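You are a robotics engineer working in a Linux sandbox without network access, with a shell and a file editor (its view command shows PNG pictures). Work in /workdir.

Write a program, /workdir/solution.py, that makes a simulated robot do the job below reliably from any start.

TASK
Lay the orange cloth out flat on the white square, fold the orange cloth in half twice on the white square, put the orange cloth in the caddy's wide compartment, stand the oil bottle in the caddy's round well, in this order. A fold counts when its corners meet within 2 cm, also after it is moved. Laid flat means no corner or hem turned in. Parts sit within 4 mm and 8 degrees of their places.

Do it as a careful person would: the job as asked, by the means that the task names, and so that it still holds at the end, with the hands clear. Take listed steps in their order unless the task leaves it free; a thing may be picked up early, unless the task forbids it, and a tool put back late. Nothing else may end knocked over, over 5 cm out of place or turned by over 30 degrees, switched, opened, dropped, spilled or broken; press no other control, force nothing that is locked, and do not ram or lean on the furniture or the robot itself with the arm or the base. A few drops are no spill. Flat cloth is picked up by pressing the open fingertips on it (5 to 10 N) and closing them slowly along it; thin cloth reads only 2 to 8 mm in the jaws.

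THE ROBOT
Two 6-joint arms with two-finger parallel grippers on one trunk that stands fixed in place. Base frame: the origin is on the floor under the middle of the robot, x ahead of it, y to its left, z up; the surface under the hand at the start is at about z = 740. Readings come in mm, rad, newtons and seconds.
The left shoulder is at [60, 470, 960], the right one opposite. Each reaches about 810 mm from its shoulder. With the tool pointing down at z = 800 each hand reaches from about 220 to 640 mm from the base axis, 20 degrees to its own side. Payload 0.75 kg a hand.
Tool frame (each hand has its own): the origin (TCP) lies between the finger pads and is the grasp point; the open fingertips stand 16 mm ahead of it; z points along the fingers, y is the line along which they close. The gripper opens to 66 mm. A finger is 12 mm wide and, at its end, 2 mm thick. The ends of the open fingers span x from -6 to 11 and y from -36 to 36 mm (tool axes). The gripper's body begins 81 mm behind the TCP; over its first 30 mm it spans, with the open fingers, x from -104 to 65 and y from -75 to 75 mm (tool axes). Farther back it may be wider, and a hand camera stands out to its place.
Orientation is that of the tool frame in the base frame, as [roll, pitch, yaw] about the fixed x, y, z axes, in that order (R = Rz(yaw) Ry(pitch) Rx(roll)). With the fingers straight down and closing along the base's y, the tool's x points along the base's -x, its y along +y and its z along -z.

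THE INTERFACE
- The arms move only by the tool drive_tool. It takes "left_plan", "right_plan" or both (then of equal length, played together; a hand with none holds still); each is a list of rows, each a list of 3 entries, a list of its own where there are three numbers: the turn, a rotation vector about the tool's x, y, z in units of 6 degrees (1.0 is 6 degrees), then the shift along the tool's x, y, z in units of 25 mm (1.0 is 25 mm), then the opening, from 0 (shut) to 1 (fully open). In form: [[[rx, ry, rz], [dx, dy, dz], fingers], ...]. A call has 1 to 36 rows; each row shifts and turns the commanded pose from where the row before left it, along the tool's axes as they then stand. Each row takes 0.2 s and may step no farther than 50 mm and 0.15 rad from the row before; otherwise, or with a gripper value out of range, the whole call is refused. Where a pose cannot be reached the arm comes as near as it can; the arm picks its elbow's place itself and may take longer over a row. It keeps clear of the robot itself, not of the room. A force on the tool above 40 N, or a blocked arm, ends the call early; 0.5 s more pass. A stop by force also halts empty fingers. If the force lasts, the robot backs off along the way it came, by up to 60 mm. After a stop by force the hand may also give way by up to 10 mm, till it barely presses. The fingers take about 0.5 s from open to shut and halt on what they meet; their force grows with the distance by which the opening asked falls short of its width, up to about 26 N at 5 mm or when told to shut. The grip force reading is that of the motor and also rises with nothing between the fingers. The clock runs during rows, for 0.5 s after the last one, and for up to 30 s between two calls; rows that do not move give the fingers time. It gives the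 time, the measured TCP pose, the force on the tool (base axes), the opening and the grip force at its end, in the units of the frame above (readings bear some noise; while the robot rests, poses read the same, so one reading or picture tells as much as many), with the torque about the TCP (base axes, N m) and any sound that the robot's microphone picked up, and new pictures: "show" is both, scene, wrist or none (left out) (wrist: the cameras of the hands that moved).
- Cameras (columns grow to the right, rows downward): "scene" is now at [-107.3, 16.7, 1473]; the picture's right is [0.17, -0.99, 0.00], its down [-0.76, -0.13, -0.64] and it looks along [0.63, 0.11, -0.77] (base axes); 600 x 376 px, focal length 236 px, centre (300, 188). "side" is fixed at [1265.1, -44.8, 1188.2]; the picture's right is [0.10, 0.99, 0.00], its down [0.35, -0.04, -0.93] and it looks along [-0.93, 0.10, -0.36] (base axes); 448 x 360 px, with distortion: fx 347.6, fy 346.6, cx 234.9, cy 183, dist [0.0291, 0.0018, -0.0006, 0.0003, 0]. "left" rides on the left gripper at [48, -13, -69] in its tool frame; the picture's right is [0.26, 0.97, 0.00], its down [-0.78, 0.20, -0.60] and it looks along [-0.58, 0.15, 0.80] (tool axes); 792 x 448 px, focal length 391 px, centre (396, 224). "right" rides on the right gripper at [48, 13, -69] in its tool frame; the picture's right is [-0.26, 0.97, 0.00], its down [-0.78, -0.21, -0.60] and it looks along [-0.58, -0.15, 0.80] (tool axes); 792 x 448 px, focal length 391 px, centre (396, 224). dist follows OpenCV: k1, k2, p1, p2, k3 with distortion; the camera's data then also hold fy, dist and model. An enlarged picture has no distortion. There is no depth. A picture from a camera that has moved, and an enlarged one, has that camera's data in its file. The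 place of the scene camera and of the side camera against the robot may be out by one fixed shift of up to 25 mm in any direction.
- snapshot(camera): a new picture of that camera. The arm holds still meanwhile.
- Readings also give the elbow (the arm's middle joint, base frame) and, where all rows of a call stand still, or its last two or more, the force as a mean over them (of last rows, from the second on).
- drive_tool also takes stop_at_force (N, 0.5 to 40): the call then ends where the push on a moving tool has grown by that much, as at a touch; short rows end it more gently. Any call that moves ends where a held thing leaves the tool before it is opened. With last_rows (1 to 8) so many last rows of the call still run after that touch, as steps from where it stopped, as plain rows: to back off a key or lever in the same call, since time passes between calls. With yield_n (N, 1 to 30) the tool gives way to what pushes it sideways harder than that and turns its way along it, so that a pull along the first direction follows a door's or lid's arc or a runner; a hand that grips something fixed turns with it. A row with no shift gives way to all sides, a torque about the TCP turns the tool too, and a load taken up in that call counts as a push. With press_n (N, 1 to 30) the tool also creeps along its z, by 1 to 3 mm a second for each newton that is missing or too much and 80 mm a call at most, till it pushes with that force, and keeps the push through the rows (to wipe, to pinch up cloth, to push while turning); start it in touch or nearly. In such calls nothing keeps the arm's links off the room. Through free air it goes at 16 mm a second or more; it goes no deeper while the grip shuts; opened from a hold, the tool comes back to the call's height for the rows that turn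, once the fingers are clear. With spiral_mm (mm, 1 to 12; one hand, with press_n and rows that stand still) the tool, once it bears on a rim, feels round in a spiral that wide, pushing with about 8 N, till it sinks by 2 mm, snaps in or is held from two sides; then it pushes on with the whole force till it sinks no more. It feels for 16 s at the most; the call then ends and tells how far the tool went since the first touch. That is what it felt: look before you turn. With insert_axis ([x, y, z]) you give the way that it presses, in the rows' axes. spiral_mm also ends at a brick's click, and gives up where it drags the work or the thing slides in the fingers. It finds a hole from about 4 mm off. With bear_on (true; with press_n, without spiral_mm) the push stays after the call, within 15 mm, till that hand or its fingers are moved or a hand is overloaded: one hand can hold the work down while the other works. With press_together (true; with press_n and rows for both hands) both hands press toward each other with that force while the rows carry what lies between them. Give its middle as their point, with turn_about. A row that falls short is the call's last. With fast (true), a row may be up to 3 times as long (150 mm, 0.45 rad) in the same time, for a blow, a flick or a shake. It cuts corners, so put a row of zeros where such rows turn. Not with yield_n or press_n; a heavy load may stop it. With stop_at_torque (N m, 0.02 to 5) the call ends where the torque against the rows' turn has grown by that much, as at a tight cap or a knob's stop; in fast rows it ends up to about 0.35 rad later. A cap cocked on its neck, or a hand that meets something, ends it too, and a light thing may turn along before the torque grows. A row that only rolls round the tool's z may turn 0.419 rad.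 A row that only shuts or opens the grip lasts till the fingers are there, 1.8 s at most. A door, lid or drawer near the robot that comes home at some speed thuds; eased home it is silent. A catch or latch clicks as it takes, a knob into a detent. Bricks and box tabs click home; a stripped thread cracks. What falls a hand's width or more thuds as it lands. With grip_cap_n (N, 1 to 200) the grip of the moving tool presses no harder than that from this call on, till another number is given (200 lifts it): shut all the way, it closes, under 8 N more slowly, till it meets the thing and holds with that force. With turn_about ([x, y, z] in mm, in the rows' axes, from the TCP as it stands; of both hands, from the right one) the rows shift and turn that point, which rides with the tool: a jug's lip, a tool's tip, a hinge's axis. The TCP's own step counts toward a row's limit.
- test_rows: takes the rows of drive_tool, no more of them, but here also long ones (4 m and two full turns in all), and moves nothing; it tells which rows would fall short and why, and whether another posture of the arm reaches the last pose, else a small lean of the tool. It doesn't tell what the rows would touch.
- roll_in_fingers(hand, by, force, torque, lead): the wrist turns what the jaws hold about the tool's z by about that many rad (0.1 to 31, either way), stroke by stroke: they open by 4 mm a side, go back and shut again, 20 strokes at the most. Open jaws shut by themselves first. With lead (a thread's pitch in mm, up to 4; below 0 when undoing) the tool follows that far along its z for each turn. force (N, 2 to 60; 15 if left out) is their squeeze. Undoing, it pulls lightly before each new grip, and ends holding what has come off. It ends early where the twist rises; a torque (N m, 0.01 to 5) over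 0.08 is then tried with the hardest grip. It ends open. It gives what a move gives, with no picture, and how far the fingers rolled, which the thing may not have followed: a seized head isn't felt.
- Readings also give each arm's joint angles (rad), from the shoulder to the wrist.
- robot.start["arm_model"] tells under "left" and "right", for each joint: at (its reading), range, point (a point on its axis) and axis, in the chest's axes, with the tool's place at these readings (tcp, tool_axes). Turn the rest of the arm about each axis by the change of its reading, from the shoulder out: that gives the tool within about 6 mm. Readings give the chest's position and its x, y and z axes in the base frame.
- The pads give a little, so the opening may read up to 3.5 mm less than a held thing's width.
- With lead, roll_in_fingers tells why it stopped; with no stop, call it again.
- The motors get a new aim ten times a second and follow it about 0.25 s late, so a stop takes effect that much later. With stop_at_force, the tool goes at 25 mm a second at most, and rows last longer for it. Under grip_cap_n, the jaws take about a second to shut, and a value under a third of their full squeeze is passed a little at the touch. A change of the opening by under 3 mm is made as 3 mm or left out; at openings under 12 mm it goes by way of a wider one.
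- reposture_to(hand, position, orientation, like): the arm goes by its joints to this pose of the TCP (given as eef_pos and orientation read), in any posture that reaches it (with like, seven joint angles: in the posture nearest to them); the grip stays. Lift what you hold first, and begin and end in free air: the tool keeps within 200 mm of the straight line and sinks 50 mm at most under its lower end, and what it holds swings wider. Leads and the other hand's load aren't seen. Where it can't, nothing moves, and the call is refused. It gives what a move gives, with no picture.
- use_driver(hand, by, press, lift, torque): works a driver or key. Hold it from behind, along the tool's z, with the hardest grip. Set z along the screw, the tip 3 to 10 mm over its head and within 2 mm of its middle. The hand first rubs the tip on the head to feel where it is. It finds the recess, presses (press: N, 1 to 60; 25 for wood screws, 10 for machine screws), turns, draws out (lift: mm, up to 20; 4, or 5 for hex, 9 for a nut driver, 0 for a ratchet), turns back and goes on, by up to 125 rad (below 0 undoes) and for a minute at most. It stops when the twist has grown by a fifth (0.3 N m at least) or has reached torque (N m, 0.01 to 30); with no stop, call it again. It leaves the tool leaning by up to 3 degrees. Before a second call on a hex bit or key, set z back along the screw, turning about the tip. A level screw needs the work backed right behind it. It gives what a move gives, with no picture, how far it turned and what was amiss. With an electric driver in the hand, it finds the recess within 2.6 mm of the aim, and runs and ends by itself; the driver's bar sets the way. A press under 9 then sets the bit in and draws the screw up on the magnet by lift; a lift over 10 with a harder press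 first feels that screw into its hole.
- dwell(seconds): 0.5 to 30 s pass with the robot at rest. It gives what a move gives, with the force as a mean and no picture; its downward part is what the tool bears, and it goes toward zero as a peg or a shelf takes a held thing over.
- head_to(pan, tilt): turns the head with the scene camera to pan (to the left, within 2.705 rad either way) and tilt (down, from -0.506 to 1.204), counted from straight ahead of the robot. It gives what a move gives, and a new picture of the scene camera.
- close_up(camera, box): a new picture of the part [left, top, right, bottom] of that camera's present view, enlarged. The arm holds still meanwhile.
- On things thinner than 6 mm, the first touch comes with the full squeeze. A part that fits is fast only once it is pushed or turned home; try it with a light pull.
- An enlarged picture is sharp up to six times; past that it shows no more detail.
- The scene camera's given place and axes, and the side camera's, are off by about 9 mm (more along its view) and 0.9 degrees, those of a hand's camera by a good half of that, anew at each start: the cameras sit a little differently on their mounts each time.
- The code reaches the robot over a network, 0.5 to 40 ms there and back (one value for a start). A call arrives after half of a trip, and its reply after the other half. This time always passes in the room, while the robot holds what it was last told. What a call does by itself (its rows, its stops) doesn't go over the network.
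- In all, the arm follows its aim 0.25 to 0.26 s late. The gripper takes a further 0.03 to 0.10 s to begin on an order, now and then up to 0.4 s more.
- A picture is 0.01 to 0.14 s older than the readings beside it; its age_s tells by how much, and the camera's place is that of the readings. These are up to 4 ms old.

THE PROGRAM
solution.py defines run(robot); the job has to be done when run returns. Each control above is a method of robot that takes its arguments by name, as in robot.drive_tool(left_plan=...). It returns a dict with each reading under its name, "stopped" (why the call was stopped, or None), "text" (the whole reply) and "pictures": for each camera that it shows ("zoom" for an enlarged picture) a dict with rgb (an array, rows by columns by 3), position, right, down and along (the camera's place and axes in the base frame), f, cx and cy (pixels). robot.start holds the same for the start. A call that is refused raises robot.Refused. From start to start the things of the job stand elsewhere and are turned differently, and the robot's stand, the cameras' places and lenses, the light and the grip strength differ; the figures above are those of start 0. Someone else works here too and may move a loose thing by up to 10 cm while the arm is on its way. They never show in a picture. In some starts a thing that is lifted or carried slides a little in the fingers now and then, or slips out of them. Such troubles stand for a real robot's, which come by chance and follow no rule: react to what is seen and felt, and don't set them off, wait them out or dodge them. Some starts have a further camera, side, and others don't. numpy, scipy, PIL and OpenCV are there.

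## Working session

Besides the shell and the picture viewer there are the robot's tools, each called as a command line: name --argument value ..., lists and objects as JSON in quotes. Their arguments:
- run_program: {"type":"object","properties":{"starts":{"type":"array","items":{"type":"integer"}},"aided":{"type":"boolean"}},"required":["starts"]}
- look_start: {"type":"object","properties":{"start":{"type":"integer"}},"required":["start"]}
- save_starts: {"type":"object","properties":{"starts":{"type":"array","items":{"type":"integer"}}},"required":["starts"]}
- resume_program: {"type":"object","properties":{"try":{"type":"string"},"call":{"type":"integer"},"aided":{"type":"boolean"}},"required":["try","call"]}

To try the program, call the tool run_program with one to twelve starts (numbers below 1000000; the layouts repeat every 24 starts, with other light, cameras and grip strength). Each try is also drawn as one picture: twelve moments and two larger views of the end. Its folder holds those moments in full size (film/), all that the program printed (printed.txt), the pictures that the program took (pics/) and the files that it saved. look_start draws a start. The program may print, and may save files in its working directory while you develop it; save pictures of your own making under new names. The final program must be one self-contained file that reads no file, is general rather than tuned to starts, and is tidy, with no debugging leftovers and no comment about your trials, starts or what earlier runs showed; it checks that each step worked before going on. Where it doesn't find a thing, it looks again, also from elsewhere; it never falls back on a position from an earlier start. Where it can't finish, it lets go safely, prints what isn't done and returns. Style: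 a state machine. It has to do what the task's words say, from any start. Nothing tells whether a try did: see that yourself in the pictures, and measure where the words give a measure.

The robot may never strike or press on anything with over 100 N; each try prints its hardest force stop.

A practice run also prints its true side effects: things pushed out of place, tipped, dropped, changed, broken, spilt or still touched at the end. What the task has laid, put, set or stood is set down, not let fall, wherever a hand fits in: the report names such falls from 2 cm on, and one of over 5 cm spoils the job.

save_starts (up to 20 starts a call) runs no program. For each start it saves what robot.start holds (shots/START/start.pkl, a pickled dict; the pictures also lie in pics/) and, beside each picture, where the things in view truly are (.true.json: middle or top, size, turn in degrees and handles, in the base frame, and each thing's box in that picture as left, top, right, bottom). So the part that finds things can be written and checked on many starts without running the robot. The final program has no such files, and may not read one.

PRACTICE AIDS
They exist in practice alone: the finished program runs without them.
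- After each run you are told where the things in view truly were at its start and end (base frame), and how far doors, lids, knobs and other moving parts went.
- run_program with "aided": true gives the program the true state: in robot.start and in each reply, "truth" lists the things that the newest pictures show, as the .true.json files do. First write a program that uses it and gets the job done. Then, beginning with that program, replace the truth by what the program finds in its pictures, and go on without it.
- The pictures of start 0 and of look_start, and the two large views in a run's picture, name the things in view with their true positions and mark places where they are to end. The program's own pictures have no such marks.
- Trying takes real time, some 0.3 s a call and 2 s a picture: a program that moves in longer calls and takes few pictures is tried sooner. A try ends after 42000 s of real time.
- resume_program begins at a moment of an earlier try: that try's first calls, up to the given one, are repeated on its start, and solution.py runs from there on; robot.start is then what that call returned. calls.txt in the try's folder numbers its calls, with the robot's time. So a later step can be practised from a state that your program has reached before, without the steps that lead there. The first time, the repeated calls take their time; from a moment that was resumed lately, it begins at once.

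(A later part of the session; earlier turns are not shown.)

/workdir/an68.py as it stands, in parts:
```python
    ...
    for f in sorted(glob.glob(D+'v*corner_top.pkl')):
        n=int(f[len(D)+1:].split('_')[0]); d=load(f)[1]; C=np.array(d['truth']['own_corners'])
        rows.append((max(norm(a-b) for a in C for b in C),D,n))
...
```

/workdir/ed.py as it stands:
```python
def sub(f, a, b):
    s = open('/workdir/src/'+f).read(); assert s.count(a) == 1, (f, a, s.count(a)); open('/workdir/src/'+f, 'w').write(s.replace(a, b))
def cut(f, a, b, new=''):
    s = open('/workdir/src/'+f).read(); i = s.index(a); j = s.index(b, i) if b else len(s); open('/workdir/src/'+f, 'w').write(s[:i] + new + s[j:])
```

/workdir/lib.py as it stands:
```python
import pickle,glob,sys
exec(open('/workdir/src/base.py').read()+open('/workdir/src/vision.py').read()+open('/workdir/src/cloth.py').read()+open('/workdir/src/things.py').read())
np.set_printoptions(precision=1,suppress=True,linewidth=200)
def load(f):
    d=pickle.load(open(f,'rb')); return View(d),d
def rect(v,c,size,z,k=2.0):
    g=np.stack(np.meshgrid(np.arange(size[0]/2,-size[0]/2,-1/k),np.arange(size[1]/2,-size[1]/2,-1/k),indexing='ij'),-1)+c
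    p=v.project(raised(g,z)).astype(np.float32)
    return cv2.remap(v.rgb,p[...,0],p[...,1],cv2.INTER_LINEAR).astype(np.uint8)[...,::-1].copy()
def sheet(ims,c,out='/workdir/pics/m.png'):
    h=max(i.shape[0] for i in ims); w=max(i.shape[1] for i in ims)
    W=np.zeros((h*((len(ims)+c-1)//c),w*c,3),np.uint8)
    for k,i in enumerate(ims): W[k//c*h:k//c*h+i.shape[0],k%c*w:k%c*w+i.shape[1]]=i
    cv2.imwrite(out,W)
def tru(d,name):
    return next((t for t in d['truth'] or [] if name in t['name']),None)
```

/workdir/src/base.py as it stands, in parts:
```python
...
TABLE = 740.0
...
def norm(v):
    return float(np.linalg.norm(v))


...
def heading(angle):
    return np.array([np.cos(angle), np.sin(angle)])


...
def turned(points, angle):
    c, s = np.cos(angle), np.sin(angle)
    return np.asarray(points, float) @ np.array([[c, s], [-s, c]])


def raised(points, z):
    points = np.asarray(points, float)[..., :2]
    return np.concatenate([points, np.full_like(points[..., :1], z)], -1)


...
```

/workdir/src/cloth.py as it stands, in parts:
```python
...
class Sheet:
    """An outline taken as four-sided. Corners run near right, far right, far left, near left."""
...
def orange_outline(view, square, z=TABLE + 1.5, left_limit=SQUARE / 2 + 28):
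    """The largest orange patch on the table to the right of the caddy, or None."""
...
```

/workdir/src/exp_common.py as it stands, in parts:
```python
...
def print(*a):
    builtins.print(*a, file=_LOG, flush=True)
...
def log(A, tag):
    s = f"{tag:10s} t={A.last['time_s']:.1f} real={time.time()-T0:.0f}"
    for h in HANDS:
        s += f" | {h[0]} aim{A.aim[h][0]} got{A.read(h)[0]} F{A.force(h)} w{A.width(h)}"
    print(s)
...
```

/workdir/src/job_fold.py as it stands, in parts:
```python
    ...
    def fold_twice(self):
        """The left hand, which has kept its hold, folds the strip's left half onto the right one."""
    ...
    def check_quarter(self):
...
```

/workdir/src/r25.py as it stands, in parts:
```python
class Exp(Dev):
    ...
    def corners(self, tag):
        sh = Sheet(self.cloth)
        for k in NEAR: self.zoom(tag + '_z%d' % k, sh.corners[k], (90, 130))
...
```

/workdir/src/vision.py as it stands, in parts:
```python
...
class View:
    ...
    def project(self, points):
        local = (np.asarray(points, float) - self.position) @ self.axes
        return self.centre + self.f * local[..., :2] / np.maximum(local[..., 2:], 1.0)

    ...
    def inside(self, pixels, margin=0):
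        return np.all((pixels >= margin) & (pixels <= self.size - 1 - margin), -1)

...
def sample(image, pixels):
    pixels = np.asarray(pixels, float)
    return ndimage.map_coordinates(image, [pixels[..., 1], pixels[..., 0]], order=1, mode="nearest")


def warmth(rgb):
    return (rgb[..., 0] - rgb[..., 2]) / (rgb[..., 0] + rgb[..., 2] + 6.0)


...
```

```bash
cd /workdir; cat > an70.py <<'E'
# an70.py RUNS: how far the base (Br) slid in the fan / pat, and the flap's offset
import re,glob,sys,numpy as np
rows=[]
for r in sys.argv[1:]:
    for D in sorted(glob.glob(f'runs/{r}_start*/')):
        L=open(D+'log.txt').read()
        for m in re.finditer(r'## fold_twice',L):
            post=L[m.end():]; g=lambda t:re.search(r'LOOK (\d+) %s area \S+ (\[\[.*?\]\])'%t,post)
            if not (g('check_half') and g('pat_corner') and g('check_quarter')): continue
            H,P,Q=(np.array(eval(g(t).group(2))) for t in ('check_half','pat_corner','check_quarter'))
            o=np.argsort(H[:,1]); R,Lf=o[:2],o[2:]
            fan=re.search(r'fan<fold_twice.*?l \[(.*?)\] lag\[(.*?)\].* w(\S+)',post)
            dS=np.array(re.search(r'dS \[(.*?)\]',L).group(1).split(),float); S=np.array(eval(re.search(r"'square': (\[.*?\])",L).group(1)))
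            end=np.array(fan.group(1).split(),float); flap=P[Lf,:2].mean(0)-H[R,:2].mean(0)
            rows.append((np.hypot(*(P[Lf,:2].mean(0)-P[R,:2].mean(0))),f'{r}/{D[14:-1]}/{g("check_half").group(1)} S{(S-dS).round().astype(int)} base slid {(P[R,:2]-H[R,:2]).mean(0)} flap-vs-old-base {flap} pat moved base {(Q[R,:2]-P[R,:2]).mean(0)} flap {(Q[Lf,:2]-P[Lf,:2]).mean(0)} lag[{fan.group(2)}] w{fan.group(3)}'))
for s,r in sorted(rows,reverse=True): print('%4.1f'%s,r)
E
python3 an70.py 057 060 061 | sed 's/  */ /g'; python3 - <<'E'
from lib import *
ims=[]
for s,n in ((70,47),(66,41),(65,17)):
    for k in range(0,4):
        f=glob.glob(f'runs/061_start{s}/a{n+k:02d}*')[0]; i=cv2.imread(f); i=cv2.resize(i,(450,int(450*i.shape[0]/i.shape[1])))[:330]; cv2.putText(i,f[9:],(2,14),0,.5,(255,0,0),1); ims.append(i)
sheet(ims,4)
E
```

```text
51.7 060/53/17 S[500 110] base slid [ 0. -1.5] flap-vs-old-base [-34.5 37. ] pat moved base [-2. 9.] flap [-2. 7.] lag[ 0.7 1.3 -0.4] w2.2
35.4 061/70/48 S[500 10] base slid [-14. -6.5] flap-vs-old-base [16.5 11.5] pat moved base [-5. 5.] flap [-5. 3.] lag[2. 2.9 0.3] w2.8
33.0 061/62/67 S[500 10] base slid [-4. -3.5] flap-vs-old-base [29. -2.5] pat moved base [-5. 5.5] flap [-5. 3.5] lag[ 1. 2.4 -2.6] w2.3
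25.2 061/71/58 S[600 10] base slid [-8.5 -3.5] flap-vs-old-base [ 5.5 17.5] pat moved base [-5. 4.] flap [-5. 2.5] lag[-0.4 -0.4 1.3] w2.7
16.0 061/64/17 S[550 60] base slid [-9.5 -6. ] flap-vs-old-base [ 5.5 -0.5] pat moved base [-3.5 5.5] flap [-3.5 5.5] lag[-2.5 -1.8 -4.8] w2.7
12.4 061/71/18 S[600 10] base slid [-4.5 -3.5] flap-vs-old-base [-7.5 8.5] pat moved base [-5.5 3. ] flap [-4.5 -1. ] lag[ 2. -0.1 1.6] w2.7
12.2 061/66/42 S[600 10] base slid [0. 0.] flap-vs-old-base [-7. 10.] pat moved base [-7. 3.] flap [-7. 3.] lag[0.9 1.5 0.9] w2.6
11.1 061/60/55 S[600 10] base slid [ 0. -1.5] flap-vs-old-base [-11. 0.] pat moved base [-4. 6.5] flap [-7. 7.] lag[-0.3 -1.8 -0.4] w2.2
11.0 061/63/42 S[400 10] base slid [ 0.5 -4.5] flap-vs-old-base [ 6. -14.] pat moved base [-3. 8.] flap [-3. 7.] lag[-0. 1.5 -2.5] w2.7
11.0 060/54/32 S[500 10] base slid [-3.5 -3. ] flap-vs-old-base [-13.5 -7.5] pat moved base [-4. 6.5] flap [-1. 2.5] lag[-0.2 1.9 -0.8] w2.8
10.7 061/61/22 S[550 10] base slid [-0.5 -2. ] flap-vs-old-base [ -5.5 -11.5] pat moved base [-4. 3.] flap [-3.5 1.5] lag[0.5 0.7 1.3] w2.4
10.5 060/51/28 S[500 10] base slid [ 9. -5.] flap-vs-old-base [13.5 4.5] pat moved base [0. 6.5] flap [-2.5 5. ] lag[-1.2 3.6 -2.5] w2.7
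10.3 060/55/16 S[450 60] base slid [-3. -2.] flap-vs-old-base [-7. 7.5] pat moved base [-6. 5.] flap [-6.5 2.5] lag[-0.1 1.5 0.4] w2.7
 9.2 061/65/18 S[500 10] base slid [ 1. -0.5] flap-vs-old-base [-8. 1.5] pat moved base [-3. 5.5] flap [-3. 5.] lag[-2.2 -1.1 0.4] w2.8
 9.1 061/70/26 S[500 10] base slid [ 2. -1.5] flap-vs-old-base [-7. -3.] pat moved base [-2. 4.5] flap [-2.5 3. ] lag[-1.8 2.2 4.2] w2.8
 8.5 061/62/12 S[500 10] base slid [-2. -2.5] flap-vs-old-base [-10.5 -2.5] pat moved base [-1.5 6.5] flap [-1. 5.5] lag[-1.2 1.7 -1.1] w2.7
 7.5 061/65/40 S[500 10] base slid [-0.5 -1. ] flap-vs-old-base [-8. -0.5] pat moved base [-2. 7.] flap [0. 5.] lag[-3.1 1.2 0.8] w2.8
 7.3 061/68/34 S[550 60] base slid [ 3.5 -3.5] flap-vs-old-base [-3.5 -1.5] pat moved base [1. 7.] flap [0.5 6.5] lag[-3.7 3.2 -2.5] w2.7
 7.3 061/61/42 S[550 10] base slid [ 2. -13.5] flap-vs-old-base [ 9. -11.5] pat moved base [-6.5 3.5] flap [-5.5 0.5] lag[0. 1.7 2.4] w2.7
 7.1 061/66/18 S[600 10] base slid [-1. -1.] flap-vs-old-base [-8. -2.] pat moved base [-2. 4.5] flap [-1. 4.] lag[ 1.2 -0.3 2.6] w2.2
 6.5 061/69/57 S[400 10] base slid [ 1. -4.] flap-vs-old-base [-4.5 -7.5] pat moved base [-2.5 5.5] flap [-2. 3.5] lag[-1.4 0.3 -0.9] w2.8
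 6.5 060/57/12 S[550 60] base slid [-1. 0.] flap-vs-old-base [-4.5 -5.5] pat moved base [-6.5 -1.5] flap [-6.5 -2. ] lag[-0.1 1.9 1.2] w2.9
 6.5 060/48/29 S[450 60] base slid [0.5 1. ] flap-vs-old-base [-6. 1.5] pat moved base [-4. 6.5] flap [-3. 3.] lag[-2. 2.6 -3.1] w2.8
 6.0 061/60/14 S[600 10] base slid [-0.5 -1.5] flap-vs-old-base [-6.5 -1.5] pat moved base [-4. 5.5] flap [-3.5 4.5] lag[-0.1 1.4 -0.2] w2.5
 5.8 060/58/12 S[600 10] base slid [0.5 1. ] flap-vs-old-base [-4.5 -2. ] pat moved base [-4. 2.5] flap [-4.5 3.5] lag[-1.4 -0.4 1.1] w2.9
 5.6 061/67/49 S[500 10] base slid [-1. -1.] flap-vs-old-base [0. 4.5] pat moved base [-7. 4.] flap [-5. 2.5] lag[ 0.9 2.2 -1.4] w2.9
 5.4 061/67/12 S[500 10] base slid [-2.5 -2.5] flap-vs-old-base [0.5 2. ] pat moved base [-5. 5.5] flap [-3.5 3.5] lag[ 0.6 1.7 -1.9] w2.2
 5.1 060/52/27 S[450 10] base slid [-1. -2.5] flap-vs-old-base [0. 2.5] pat moved base [-5.5 3.5] flap [-5.5 1. ] lag[1.2 0.7 0.3] w2.7
 4.9 060/49/22 S[500 10] base slid [-0.5 -2. ] flap-vs-old-base [-5. -4.] pat moved base [-3. 4.5] flap [-0.5 2.5] lag[0.8 1.9 1.3] w2.9
 4.0 061/69/30 S[400 10] base slid [ 0.5 -5.5] flap-vs-old-base [ 2.5 -9. ] pat moved base [-4. 4.5] flap [-3. 2.] lag[ 1.9 -0.1 0.6] w2.8
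 4.0 060/59/34 S[500 -90] base slid [ 1.5 -3. ] flap-vs-old-base [1.5 1. ] pat moved base [0.5 5. ] flap [2. 3.] lag[0.1 0.1 3.3] w2.2
 3.4 061/64/49 S[550 60] base slid [-0.5 -3. ] flap-vs-old-base [-2. 0.] pat moved base [-2.5 4. ] flap [-1.5 2. ] lag[-2.9 -1.6 0.4] w2.8
 3.0 061/62/38 S[500 10] base slid [-2. -3.] flap-vs-old-base [-5. -2.5] pat moved base [-7. 3.5] flap [-6.5 3. ] lag[ 1.4 0.4 -1.8] w2.7
 2.8 061/63/19 S[400 10] base slid [-3. -3.5] flap-vs-old-base [-5. -5.5] pat moved base [-4.5 6.5] flap [-3.5 4. ] lag[ 0.1 2.2 -2.1] w2.7
```

View /workdir/pics/m.png

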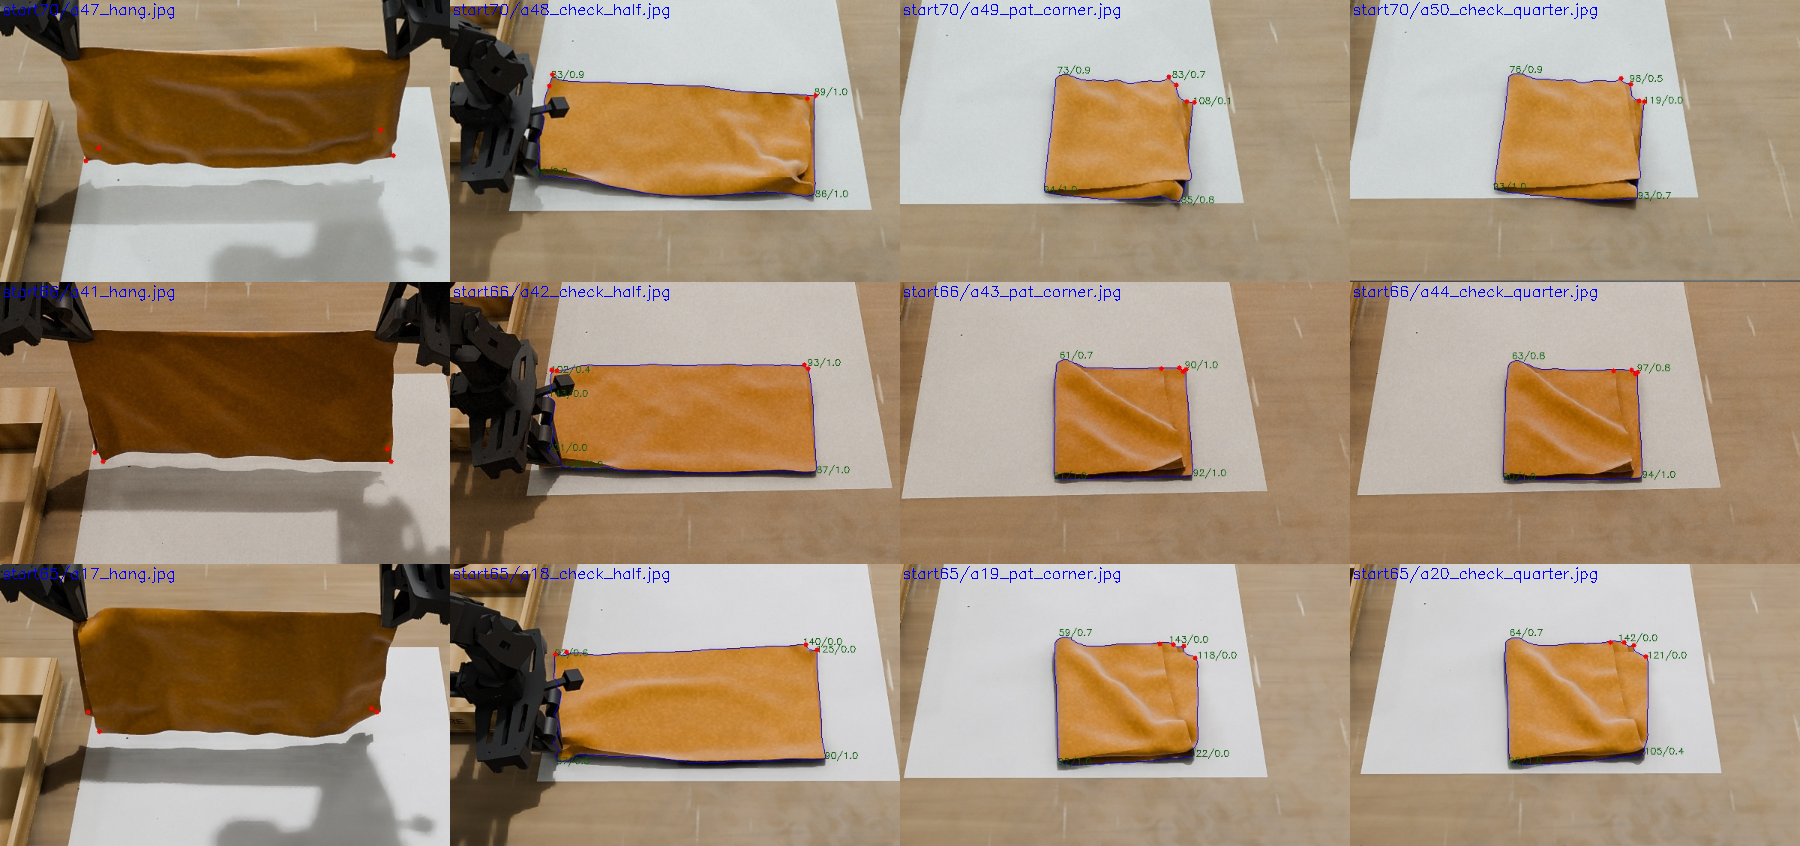

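```bash
cd /workdir; for k in 60 61 62 63 64 65 66 67 69 70 71; do echo "== $k"; sed -n '/## shake_out/,/## take_t/p' runs/061_start$k/log.txt | grep 'shut_on<p\|lay_kite\|hand->\|## take\|CUT' | sed 's/  */ /g; s/lag\[[^]]*\]//; s/t=[0-9.]* | r//; s/F\[[^]]*\]//; s/\[ *[0-9][0-9][0-9]\.[^]]*\]//' | tr '\n' ';' | cut -c1-330; echo; done
```

```text
== 60
 shut_on<pinch     w1.1; shut_on<pinch     w0.0;## take_tip 226.3 call 148;

== 61
 shut_on<pinch     w3.7; lay_kite<draw_out     w2.7; lay_kite<draw_out     w2.7; hand->corners {'right': [256, 16, 260, 383]}; put_down<lay_kite     w2.7;## take_tail 306.3 call 198;

== 62
 shut_on<pinch     w3.4; lay_kite<draw_out     w0.0;## take_tip 211.3 call 137; shut_on<pinch     w0.0; shut_on<pinch     w4.9; lay_kite<draw_out     w2.7; lay_kite<draw_out     w2.3; hand->corners {'right': [20, 23, 285, 262]}; put_down<lay_kite     w2.3;## take_tail 447.7 call 285;

== 63
 shut_on<pinch     w0.0; shut_on<pinch     w3.1; lay_kite<draw_out     w2.5; lay_kite<draw_out     w2.5; hand->corners {'right': [25, 251, 373, 253]}; put_down<lay_kite     w2.3;## take_tail 285.6 call 178;

== 64
 shut_on<pinch     w3.6; lay_kite<draw_out     w0.0;## take_tip 276.6 call 171;

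== 65
 shut_on<pinch     w2.2; lay_kite<draw_out     w1.9; lay_kite<draw_out     w1.9; hand->corners {'right': [279, 29, 276, 401]}; put_down<lay_kite     w1.9;## take_tail 270.1 call 173;

== 66
 shut_on<pinch     w2.2; lay_kite<draw_out     w0.0;## take_tip 264.9 call 171;

== 67
 shut_on<pinch     w0.0; shut_on<pinch     w0.0;## take_tip 195.2 call 133;

== 69
 shut_on<pinch     w2.4; lay_kite<draw_out     w0.0;## take_tip 410.1 call 264;

== 70
 shut_on<pinch     w1.8; lay_kite<draw_out     w1.8; lay_kite<draw_out     w1.8; hand->corners {'right': [368, 269, 20, 238]}; put_down<lay_kite     w1.8;## take_tail 346.1 call 213;

== 71
 shut_on<pinch     w4.8; lay_kite<draw_out     w0.0;## take_tip 290.3 call 193;
```

```bash
cd /workdir; cat > src/stack.py <<'E'


def corner_spread(view, corner, yaw, show=None):
    """How far apart the corners of a folded cloth look from its open side, where each hem shows as a dark line.

    The outermost corners come from the silhouette, the top one from the end of the innermost line.
    """
    step = 0.25
    grid = np.stack(np.meshgrid(np.arange(-30, 45, step), np.arange(-30, 60, step), indexing="ij"), -1)
    pixels = view.project(raised(corner + turned(grid * [-1, 1], yaw), TABLE + 4))
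    rgb = np.stack([sample(channel, pixels) for channel in cv2.split(cv2.GaussianBlur(view.rgb, (0, 0), 1.2))], -1)
    warm = warmth(rgb)
    white, orange = np.median(warm[:40, 40:]), np.median(warm[200:, 240:])
    cloth = ndimage.binary_opening(warm > white + 0.4 * (orange - white), iterations=2) & view.inside(pixels)
    labels, count = ndimage.label(ndimage.binary_closing(np.pad(cloth, 8, "edge"), iterations=6)[8:-8, 8:-8])
    if orange < white + 0.1 or not count:
        return None
    cloth = labels == 1 + np.argmax(np.bincount(labels.ravel())[1:])
    points = [grid[cloth][np.argmin(grid[cloth] @ heading(angle))] for angle in (0.3, np.pi / 2 - 0.3)]
    light = ndimage.gaussian_filter(np.log(rgb.sum(-1) + 30), (2.0, 1.0))
    rise = np.roll(light, -2, 1) - np.roll(light, 2, 1)
    labels, _ = ndimage.label((rise > 0.17) & cloth)
    lines = [grid[box][labels[box] == index] for index, box in enumerate(ndimage.find_objects(labels), 1)]
    lines = [line for line in lines if np.ptp(line[:, 0]) > 7 and line[0, 0] < points[0][0] + 25]
    if lines:
        points.append(max((line[line[:, 0] < line[0, 0] + 3].max(0) - [3, 0] for line in lines), key=lambda end: end[1]))
    if show is not None: show(rgb, (labels > 0), points, step)
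    return max(norm(a - b) for a in points for b in points)
E
cat > an71.py <<'E'
# an71.py VIEW RUNS: corner_spread against the truth
from lib import *
exec(open('src/stack.py').read())
rows=[]; K=int(sys.argv[1])
for r in sys.argv[2:]:
  for D in sorted(glob.glob(f'runs/{r}_start*/')):
    for f in sorted(glob.glob(D+f'v*corner_w{K}.pkl')):
        n=int(f[len(D)+1:].split('_')[0]); v,d=load(f); C=np.array(d['truth']['own_corners'])
        q=max(g for g in glob.glob(D+'v*check_quarter.pkl') if g<f); sh=Sheet(orange_outline(load(q)[0],d['square'])); im=[None]
        def show(rgb,e,pts,step):
            i=np.ascontiguousarray(np.clip(rgb*200/np.percentile(rgb,90),0,255).astype(np.uint8)[...,::-1]); i[e]=i[e]*.5+[0,127,0]
            for p in pts: cv2.circle(i,(int((p[1]+30)/step),int((p[0]+30)/step)),5,(255,0,0),-1)
            im[0]=cv2.resize(i[60:,40:][:,::-1],None,fx=.8,fy=.8,interpolation=cv2.INTER_AREA)
        e=corner_spread(v,sh.corners[1],sh.yaw,show); s=max(norm(a-b) for a in C for b in C)
        if im[0] is None: print(f,'none'); continue
        cv2.putText(im[0],'%s/%d true %d seen %d'%(D[14:-1],n,s,e),(2,14),0,.5,(255,0,0),1); rows.append((s,e,im[0]))
rows.sort(key=lambda r:-r[0]); print(' '.join('%d:%d'%r[:2] for r in rows)); sheet([r[2] for r in rows][:42],7)
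E
python3 an71.py 1 061; python3 an71.py 0 061
```

```text
61:44 45:63 41:72 39:57 28:66 27:93 25:14 25:38 25:65 19:64 17:33 16:40 16:26 14:69 14:32 14:64 13:65 13:41 13:66 12:24 12:69 10:70 9:70 7:15
61:34 45:54 41:40 39:46 28:38 27:55 25:2 25:30 25:14 19:19 17:8 16:21 16:63 14:20 14:15 14:6 13:17 13:69 13:8 12:13 12:18 10:10 9:13 7:7
```

View /workdir/pics/m.png

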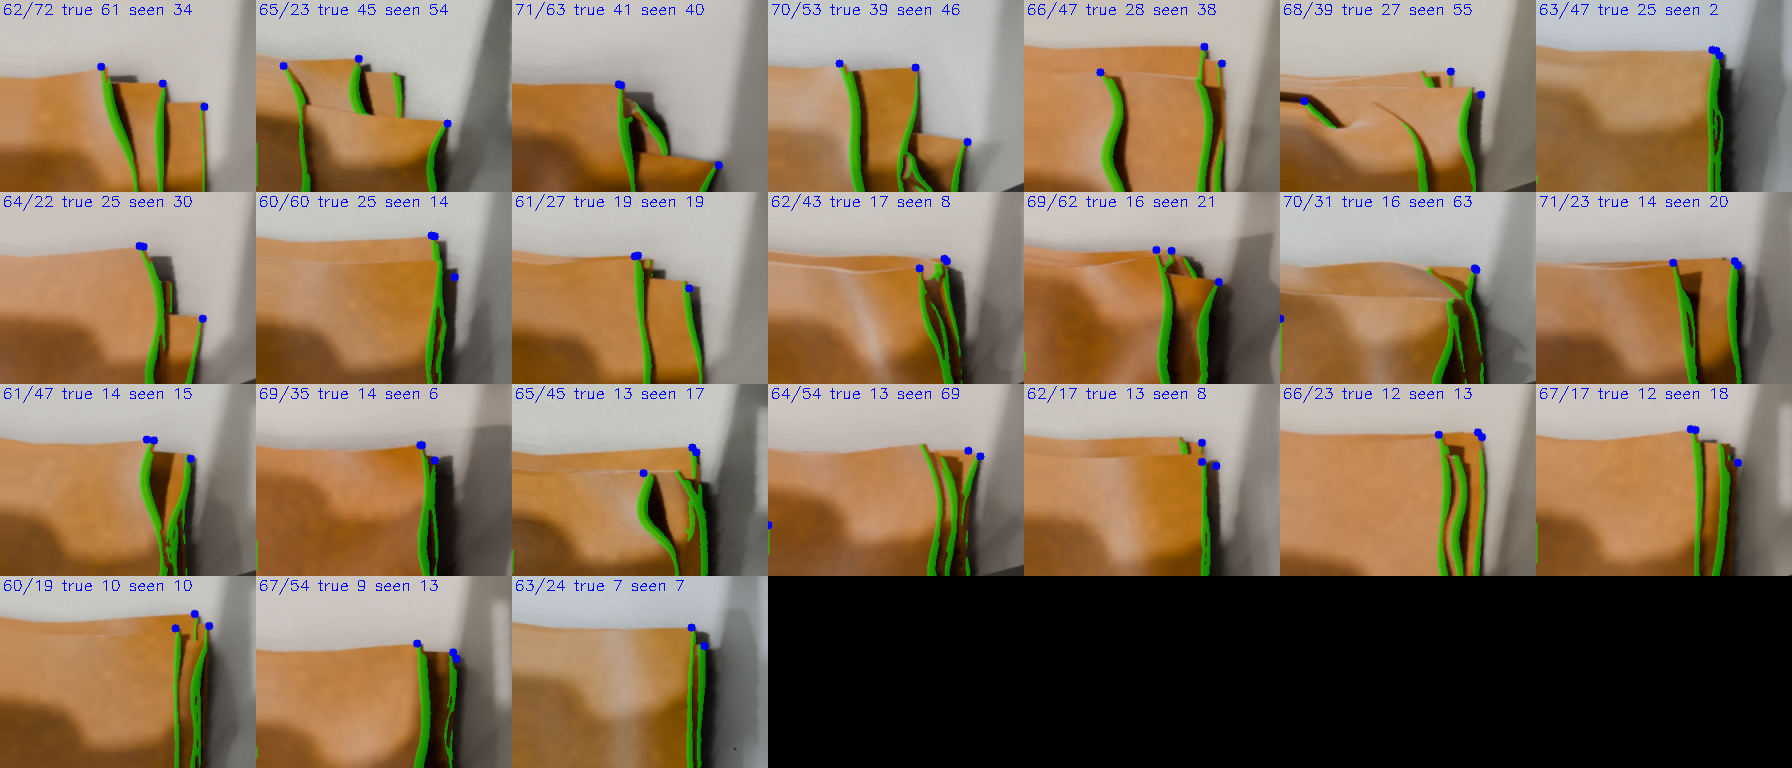

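```bash
cd /workdir; python3 - <<'E'
from lib import *
ims=[]
for s,n in ((63,46),(60,59),(63,23),(69,34),(62,16)):
    for k in (2,3,4):
        v,d=load(glob.glob(f'runs/061_start{s}/v{n+k:02d}*')[0]); C=np.array(d['truth']['own_corners'])+np.r_[d['dS'],0]
        im=(255*(v.rgb/np.percentile(v.rgb,95)).clip(0,1)**.55).astype(np.uint8)[...,::-1].copy()
        for p in C: cv2.circle(im,tuple(v.project(p).astype(int)),2,(255,0,0),-1)
        c=v.project(np.median(C,0)).astype(int); im=im[max(c[1]-70,0):c[1]+60,max(c[0]-80,0):c[0]+220][::-1,::-1]; im=cv2.resize(im,None,fx=2,fy=2,interpolation=cv2.INTER_CUBIC)
        cv2.putText(im,f'{s}/{n}',(2,14),0,.5,(255,0,0),1); ims.append(im)
sheet(ims,3)
E
```

```text
(no output)
```

View /workdir/pics/m.png

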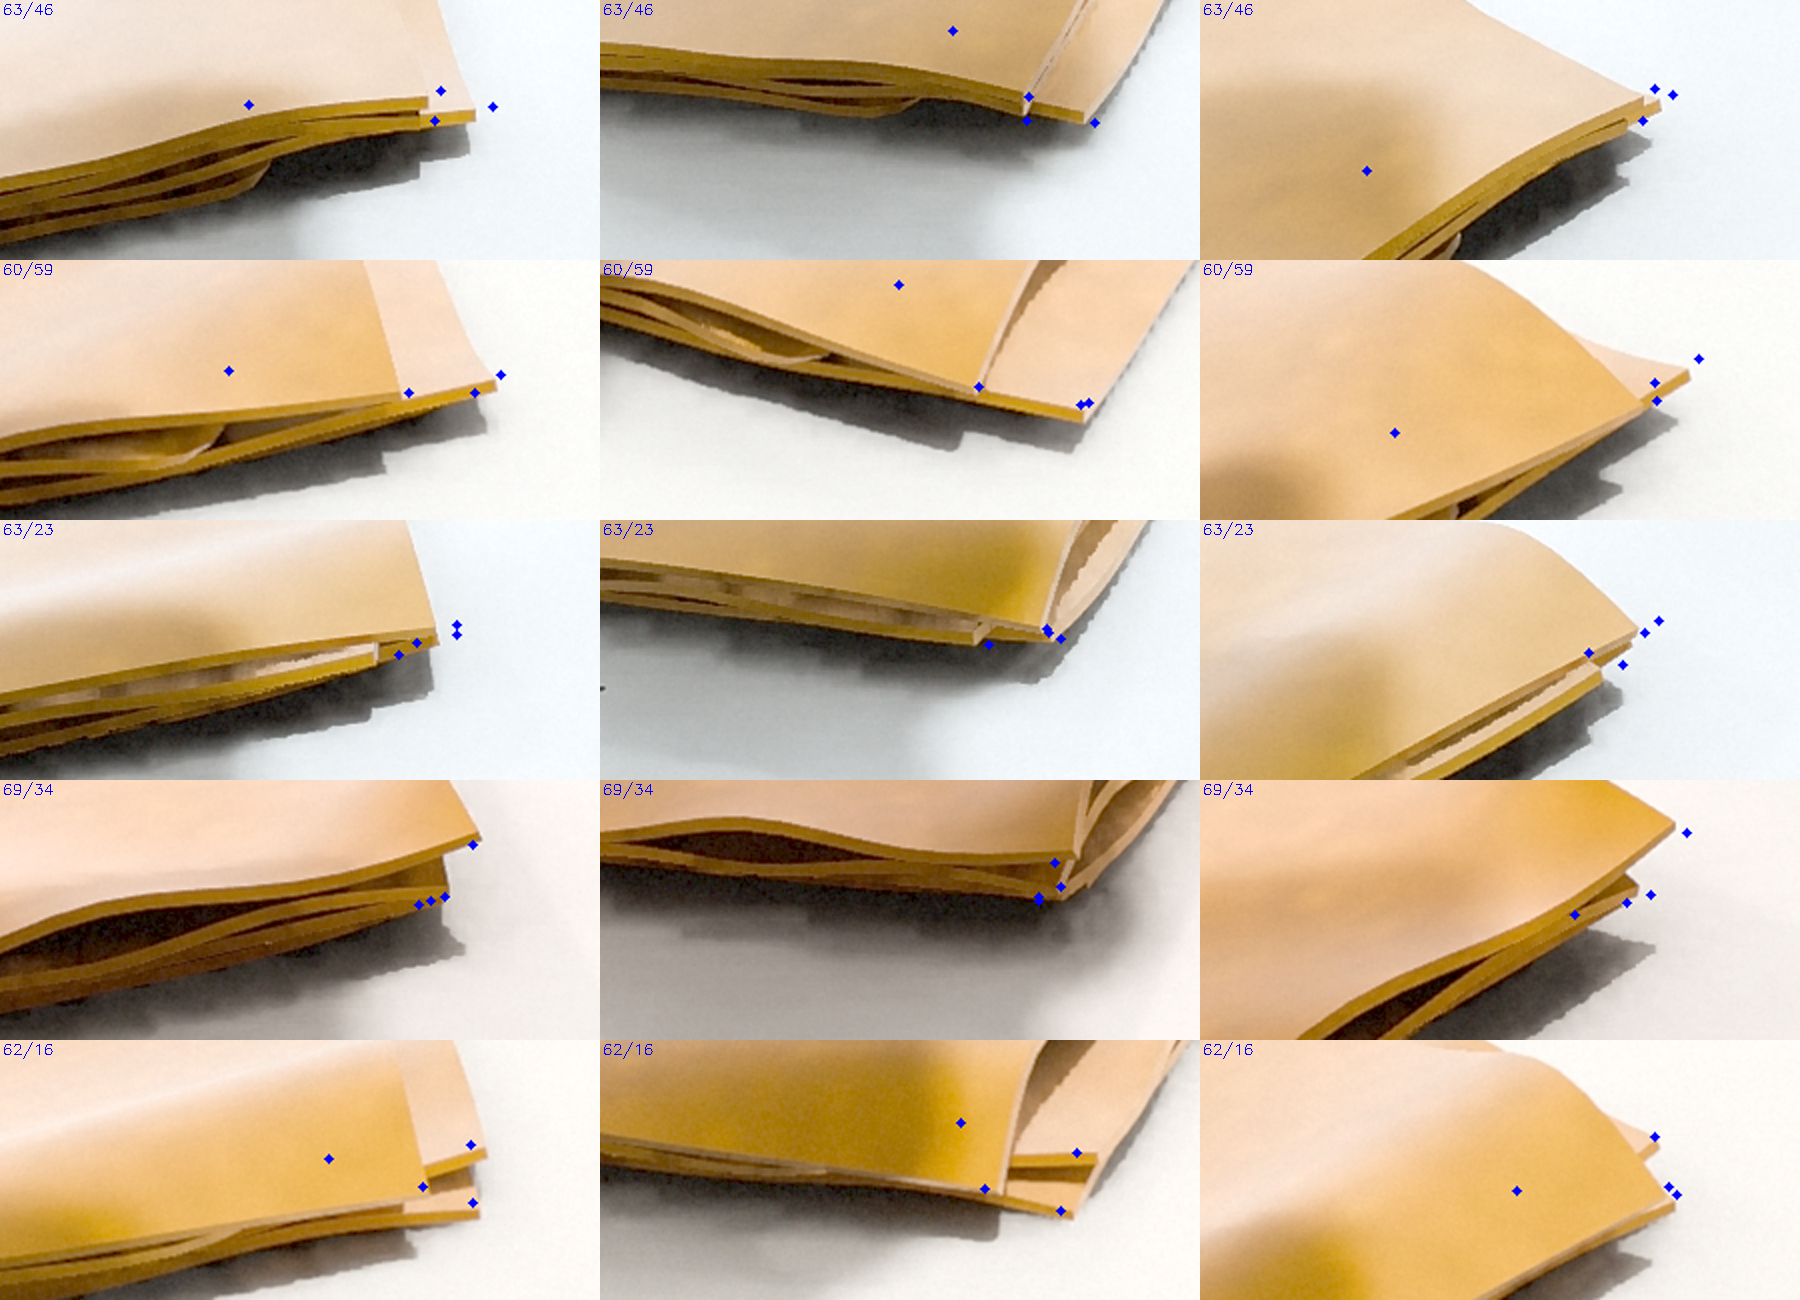

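```bash
cd /workdir; cat src/job_bottle.py src/main.py; python3 - <<'E'
from ed import *
s=open('src/stack.py').read()
s=s.replace("""    rise = np.roll(light, -2, 1) - np.roll(light, 2, 1)
    labels, _ = ndimage.label((rise > 0.17) & cloth)""","""    labels, _ = ndimage.label((ndimage.correlate1d(light, [-1, 0, 0, 0, 1], 1) > 0.17) & cloth)""")
open('src/stack.py','w').write(s)
E
python3 an71.py 0 061; python3 an71.py 1 061
```

```text
    # ------------------------------------------------------------ states that stand the bottle in the well

    def see_bottle(self):
        """The bottle's foot, wherever it stands upright; or None."""
        for view in self.caddy_views():
            for floor, around, reach in ((TABLE, self.square + [40, 480], 220), (CADDY_TOP, self.well, 110)):
                place = find_bottle(view, around, reach, floor)
                if place is not None:
                    return raised(place, floor)
        return None

    def take_bottle(self):
        foot = self.see_bottle() if self.spend("bottle", 8) else None
        if foot is None:
            return None
        yaw = radial("left", self.well)
        stance = level_attitude("left", raised(self.well + 12 * heading(yaw), 870), yaw)
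        tilt = max(0.18, stance[1] if stance else 0.6)
        well = find_well(self.look_down("left", self.well, 38, CADDY_TOP + 78, tilt), self.well, 25)
        if well is None:
            return self.take_bottle
        view = self.look_down("left", foot[:2], 12, foot[2] + BOTTLE_HEIGHT + 34, tilt)
        place = find_bottle(view, foot[:2], 40, foot[2], False)
        if place is None:
            return self.take_bottle
        outward = raised(heading(radial("left", place)), 0.0)
        grip = raised(place, foot[2] + 60) + 2 * outward
        self.arms.move({"left": [(grip + 45 * UP - 8 * outward,), (grip,), (None, None, 46.0), (None, None, 0.0), (None,)]},
                       speed=120)
        self.arms.rest(["left"], show="wrist")
        self.grip = BottleGrip(raised(place, foot[2]), tilt, well - self.well, self.eyes.wrist("left"), self.arms.pose("left"))
        self.spent["insertion"] = 0
        return self.carry_bottle if self.holds_bottle() else self.leave_bottle

    def holds_bottle(self):
        return abs(self.arms.width("left") - BOTTLE + 2) < 4

    def move_bottle(self, feet, speed):
        """Takes the held bottle's foot through (place, lean) pairs. True if it is still in the jaws."""
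        path = [self.grip.pose(foot, lean) for foot, lean in feet]
        return self.arms.move({"left": path}, speed=speed, through_slips=False) and self.holds_bottle()

    def watch_grip(self):
        """Allows for a bottle that has moved in the jaws. False if it isn't recognised there."""
        self.arms.rest(["left"], show="wrist")
        return self.grip.follow(self.eyes.wrist("left"), self.arms.pose("left"))

    def beside_caddy(self, foot):
        """The place on the table from which the way to the well is shortest."""
        local = turned(foot[:2] - self.well, -self.caddy_yaw)
        return self.well + turned([-10.0, (1 if local[1] > -60 else -1) * (COMPARTMENT[1] / 2 + 55)], self.caddy_yaw)

    def carry_bottle(self):
        """Low round the caddy to the side of the well, then up and over it."""
        foot = self.grip.foot(*self.arms.pose("left"))
        low, side = max(foot[2], TABLE) + 14, self.beside_caddy(foot)
        if abs(turned(foot[:2] - self.well, -self.caddy_yaw)[1]) < COMPARTMENT[1] / 2 + 25:
            side = foot[:2]
        if not (self.move_bottle([(raised(foot, low), 0.0), (raised(side, low), 0.0)], 55) and self.watch_grip()):
            return self.leave_bottle
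        before = self.well
        self.see_caddy()
        if norm(self.well - before) < 2.5:
            self.well = before
        over = raised(self.well + self.grip.well_error, CADDY_TOP + 18)
        for place in (raised(side, over[2]), over):
            if not self.move_bottle([(place, 0.0)], 55):
                return self.leave_bottle
            self.watch_grip()
        return self.insert_bottle

    def insert_bottle(self):
        """The leaning bottle dips its edge into the well, which centres it; then it is righted and lowered."""
        rim = raised(self.well + self.grip.well_error, CADDY_TOP)
        outward = raised(heading(radial("left", rim)), 0.0)

        def dipped(lean, depth, beyond):
            return rim + beyond * outward + (BOTTLE / 2 * np.sin(lean) - depth) * UP, lean

        if not self.move_bottle([dipped(0.3, -6.0, 3.0)], 60):
            return self.leave_bottle
        rim = rim - np.clip(self.arms.miss("left"), -3, 3)
        self.move_bottle([dipped(0.3, 5.0, 2.0), dipped(0.3, 7.0, -1.0)], 20)
        self.move_bottle([dipped(lean, depth, -2.0) for lean, depth in ((0.24, 7.5), (0.18, 8.0), (0.12, 9.0), (0.06, 10.0))]
                         + [dipped(0.0, 11.0, 0.0), dipped(0.0, 18.0, 0.0)], 20)
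        if self.arms.miss("left")[2] < 6:
            self.move_bottle([dipped(0.0, CADDY_TOP - CADDY_FLOOR + 1.0, 0.0)], 35)
        if not self.holds_bottle() or self.grip.foot(*self.arms.pose("left"))[2] < CADDY_TOP - 12:
            return self.leave_bottle
        self.move_bottle([dipped(0.0, -18.0, 0.0)], 60)
        self.watch_grip()
        if self.spend("insertion", 2):
            self.grip.well_error = self.grip.well_error + turned([2.5, 0.0], 2.4 * self.spent["insertion"])
            return self.insert_bottle
        side = self.beside_caddy(rim)
        self.move_bottle([dipped(0.0, -25.0, 0.0), (raised(side, CADDY_TOP + 25), 0.0)], 55)
        return self.leave_bottle

    def leave_bottle(self):
        """Sets down what is still held where it is, opens the hand and lifts it clear."""
        arms = self.arms
        if arms.width("left") > 15 and self.grip.foot(*arms.pose("left"))[2] > CADDY_FLOOR + 4:
            self.watch_grip()
            foot = self.grip.foot(*arms.pose("left"))
            if foot[2] > CADDY_TOP - 12 or norm(foot[:2] - self.well) > WELL:
                self.move_bottle([(foot, 0.0)], 40)
            arms.move({"left": [self.grip.pose(raised(foot, TABLE - 3), 0.0)]}, speed=25, stop_at_force=12)
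        tip, axes = arms.pose("left")
        arms.move({"left": [(tip, axes), (None, None, 48.0), (None, None, FULL_OPEN), (None,)]})
        self.grip = None
        arms.move({"left": [(tip - 45 * axes[:, 2],), (raised(tip - 45 * axes[:, 2], tip[2] + 110),)]}, speed=120)
        return self.check_bottle

    def check_bottle(self):
        """The cap has to stand over the well, at the height of a bottle on the well's floor."""
        self.step_aside()
        view = self.eyes.scene(raised(rectangle(self.well + [50, 0], (330, 300)), CADDY_TOP))
        self.done[3] = find_bottle(view, self.well, 12, CADDY_FLOOR, False) is not None
        return None if self.done[3] else self.take_bottle


def run(robot):
    Job(robot).run()
61:34 45:54 41:40 39:46 28:38 27:55 25:2 25:30 25:14 19:19 17:8 16:21 16:12 14:20 14:15 14:6 13:17 13:19 13:8 12:13 12:18 10:10 9:13 7:7
61:44 45:64 41:51 39:57 28:49 27:59 25:14 25:38 25:14 19:32 17:33 16:40 16:26 14:41 14:32 14:22 13:37 13:41 13:10 12:24 12:27 10:20 9:27 7:15
```

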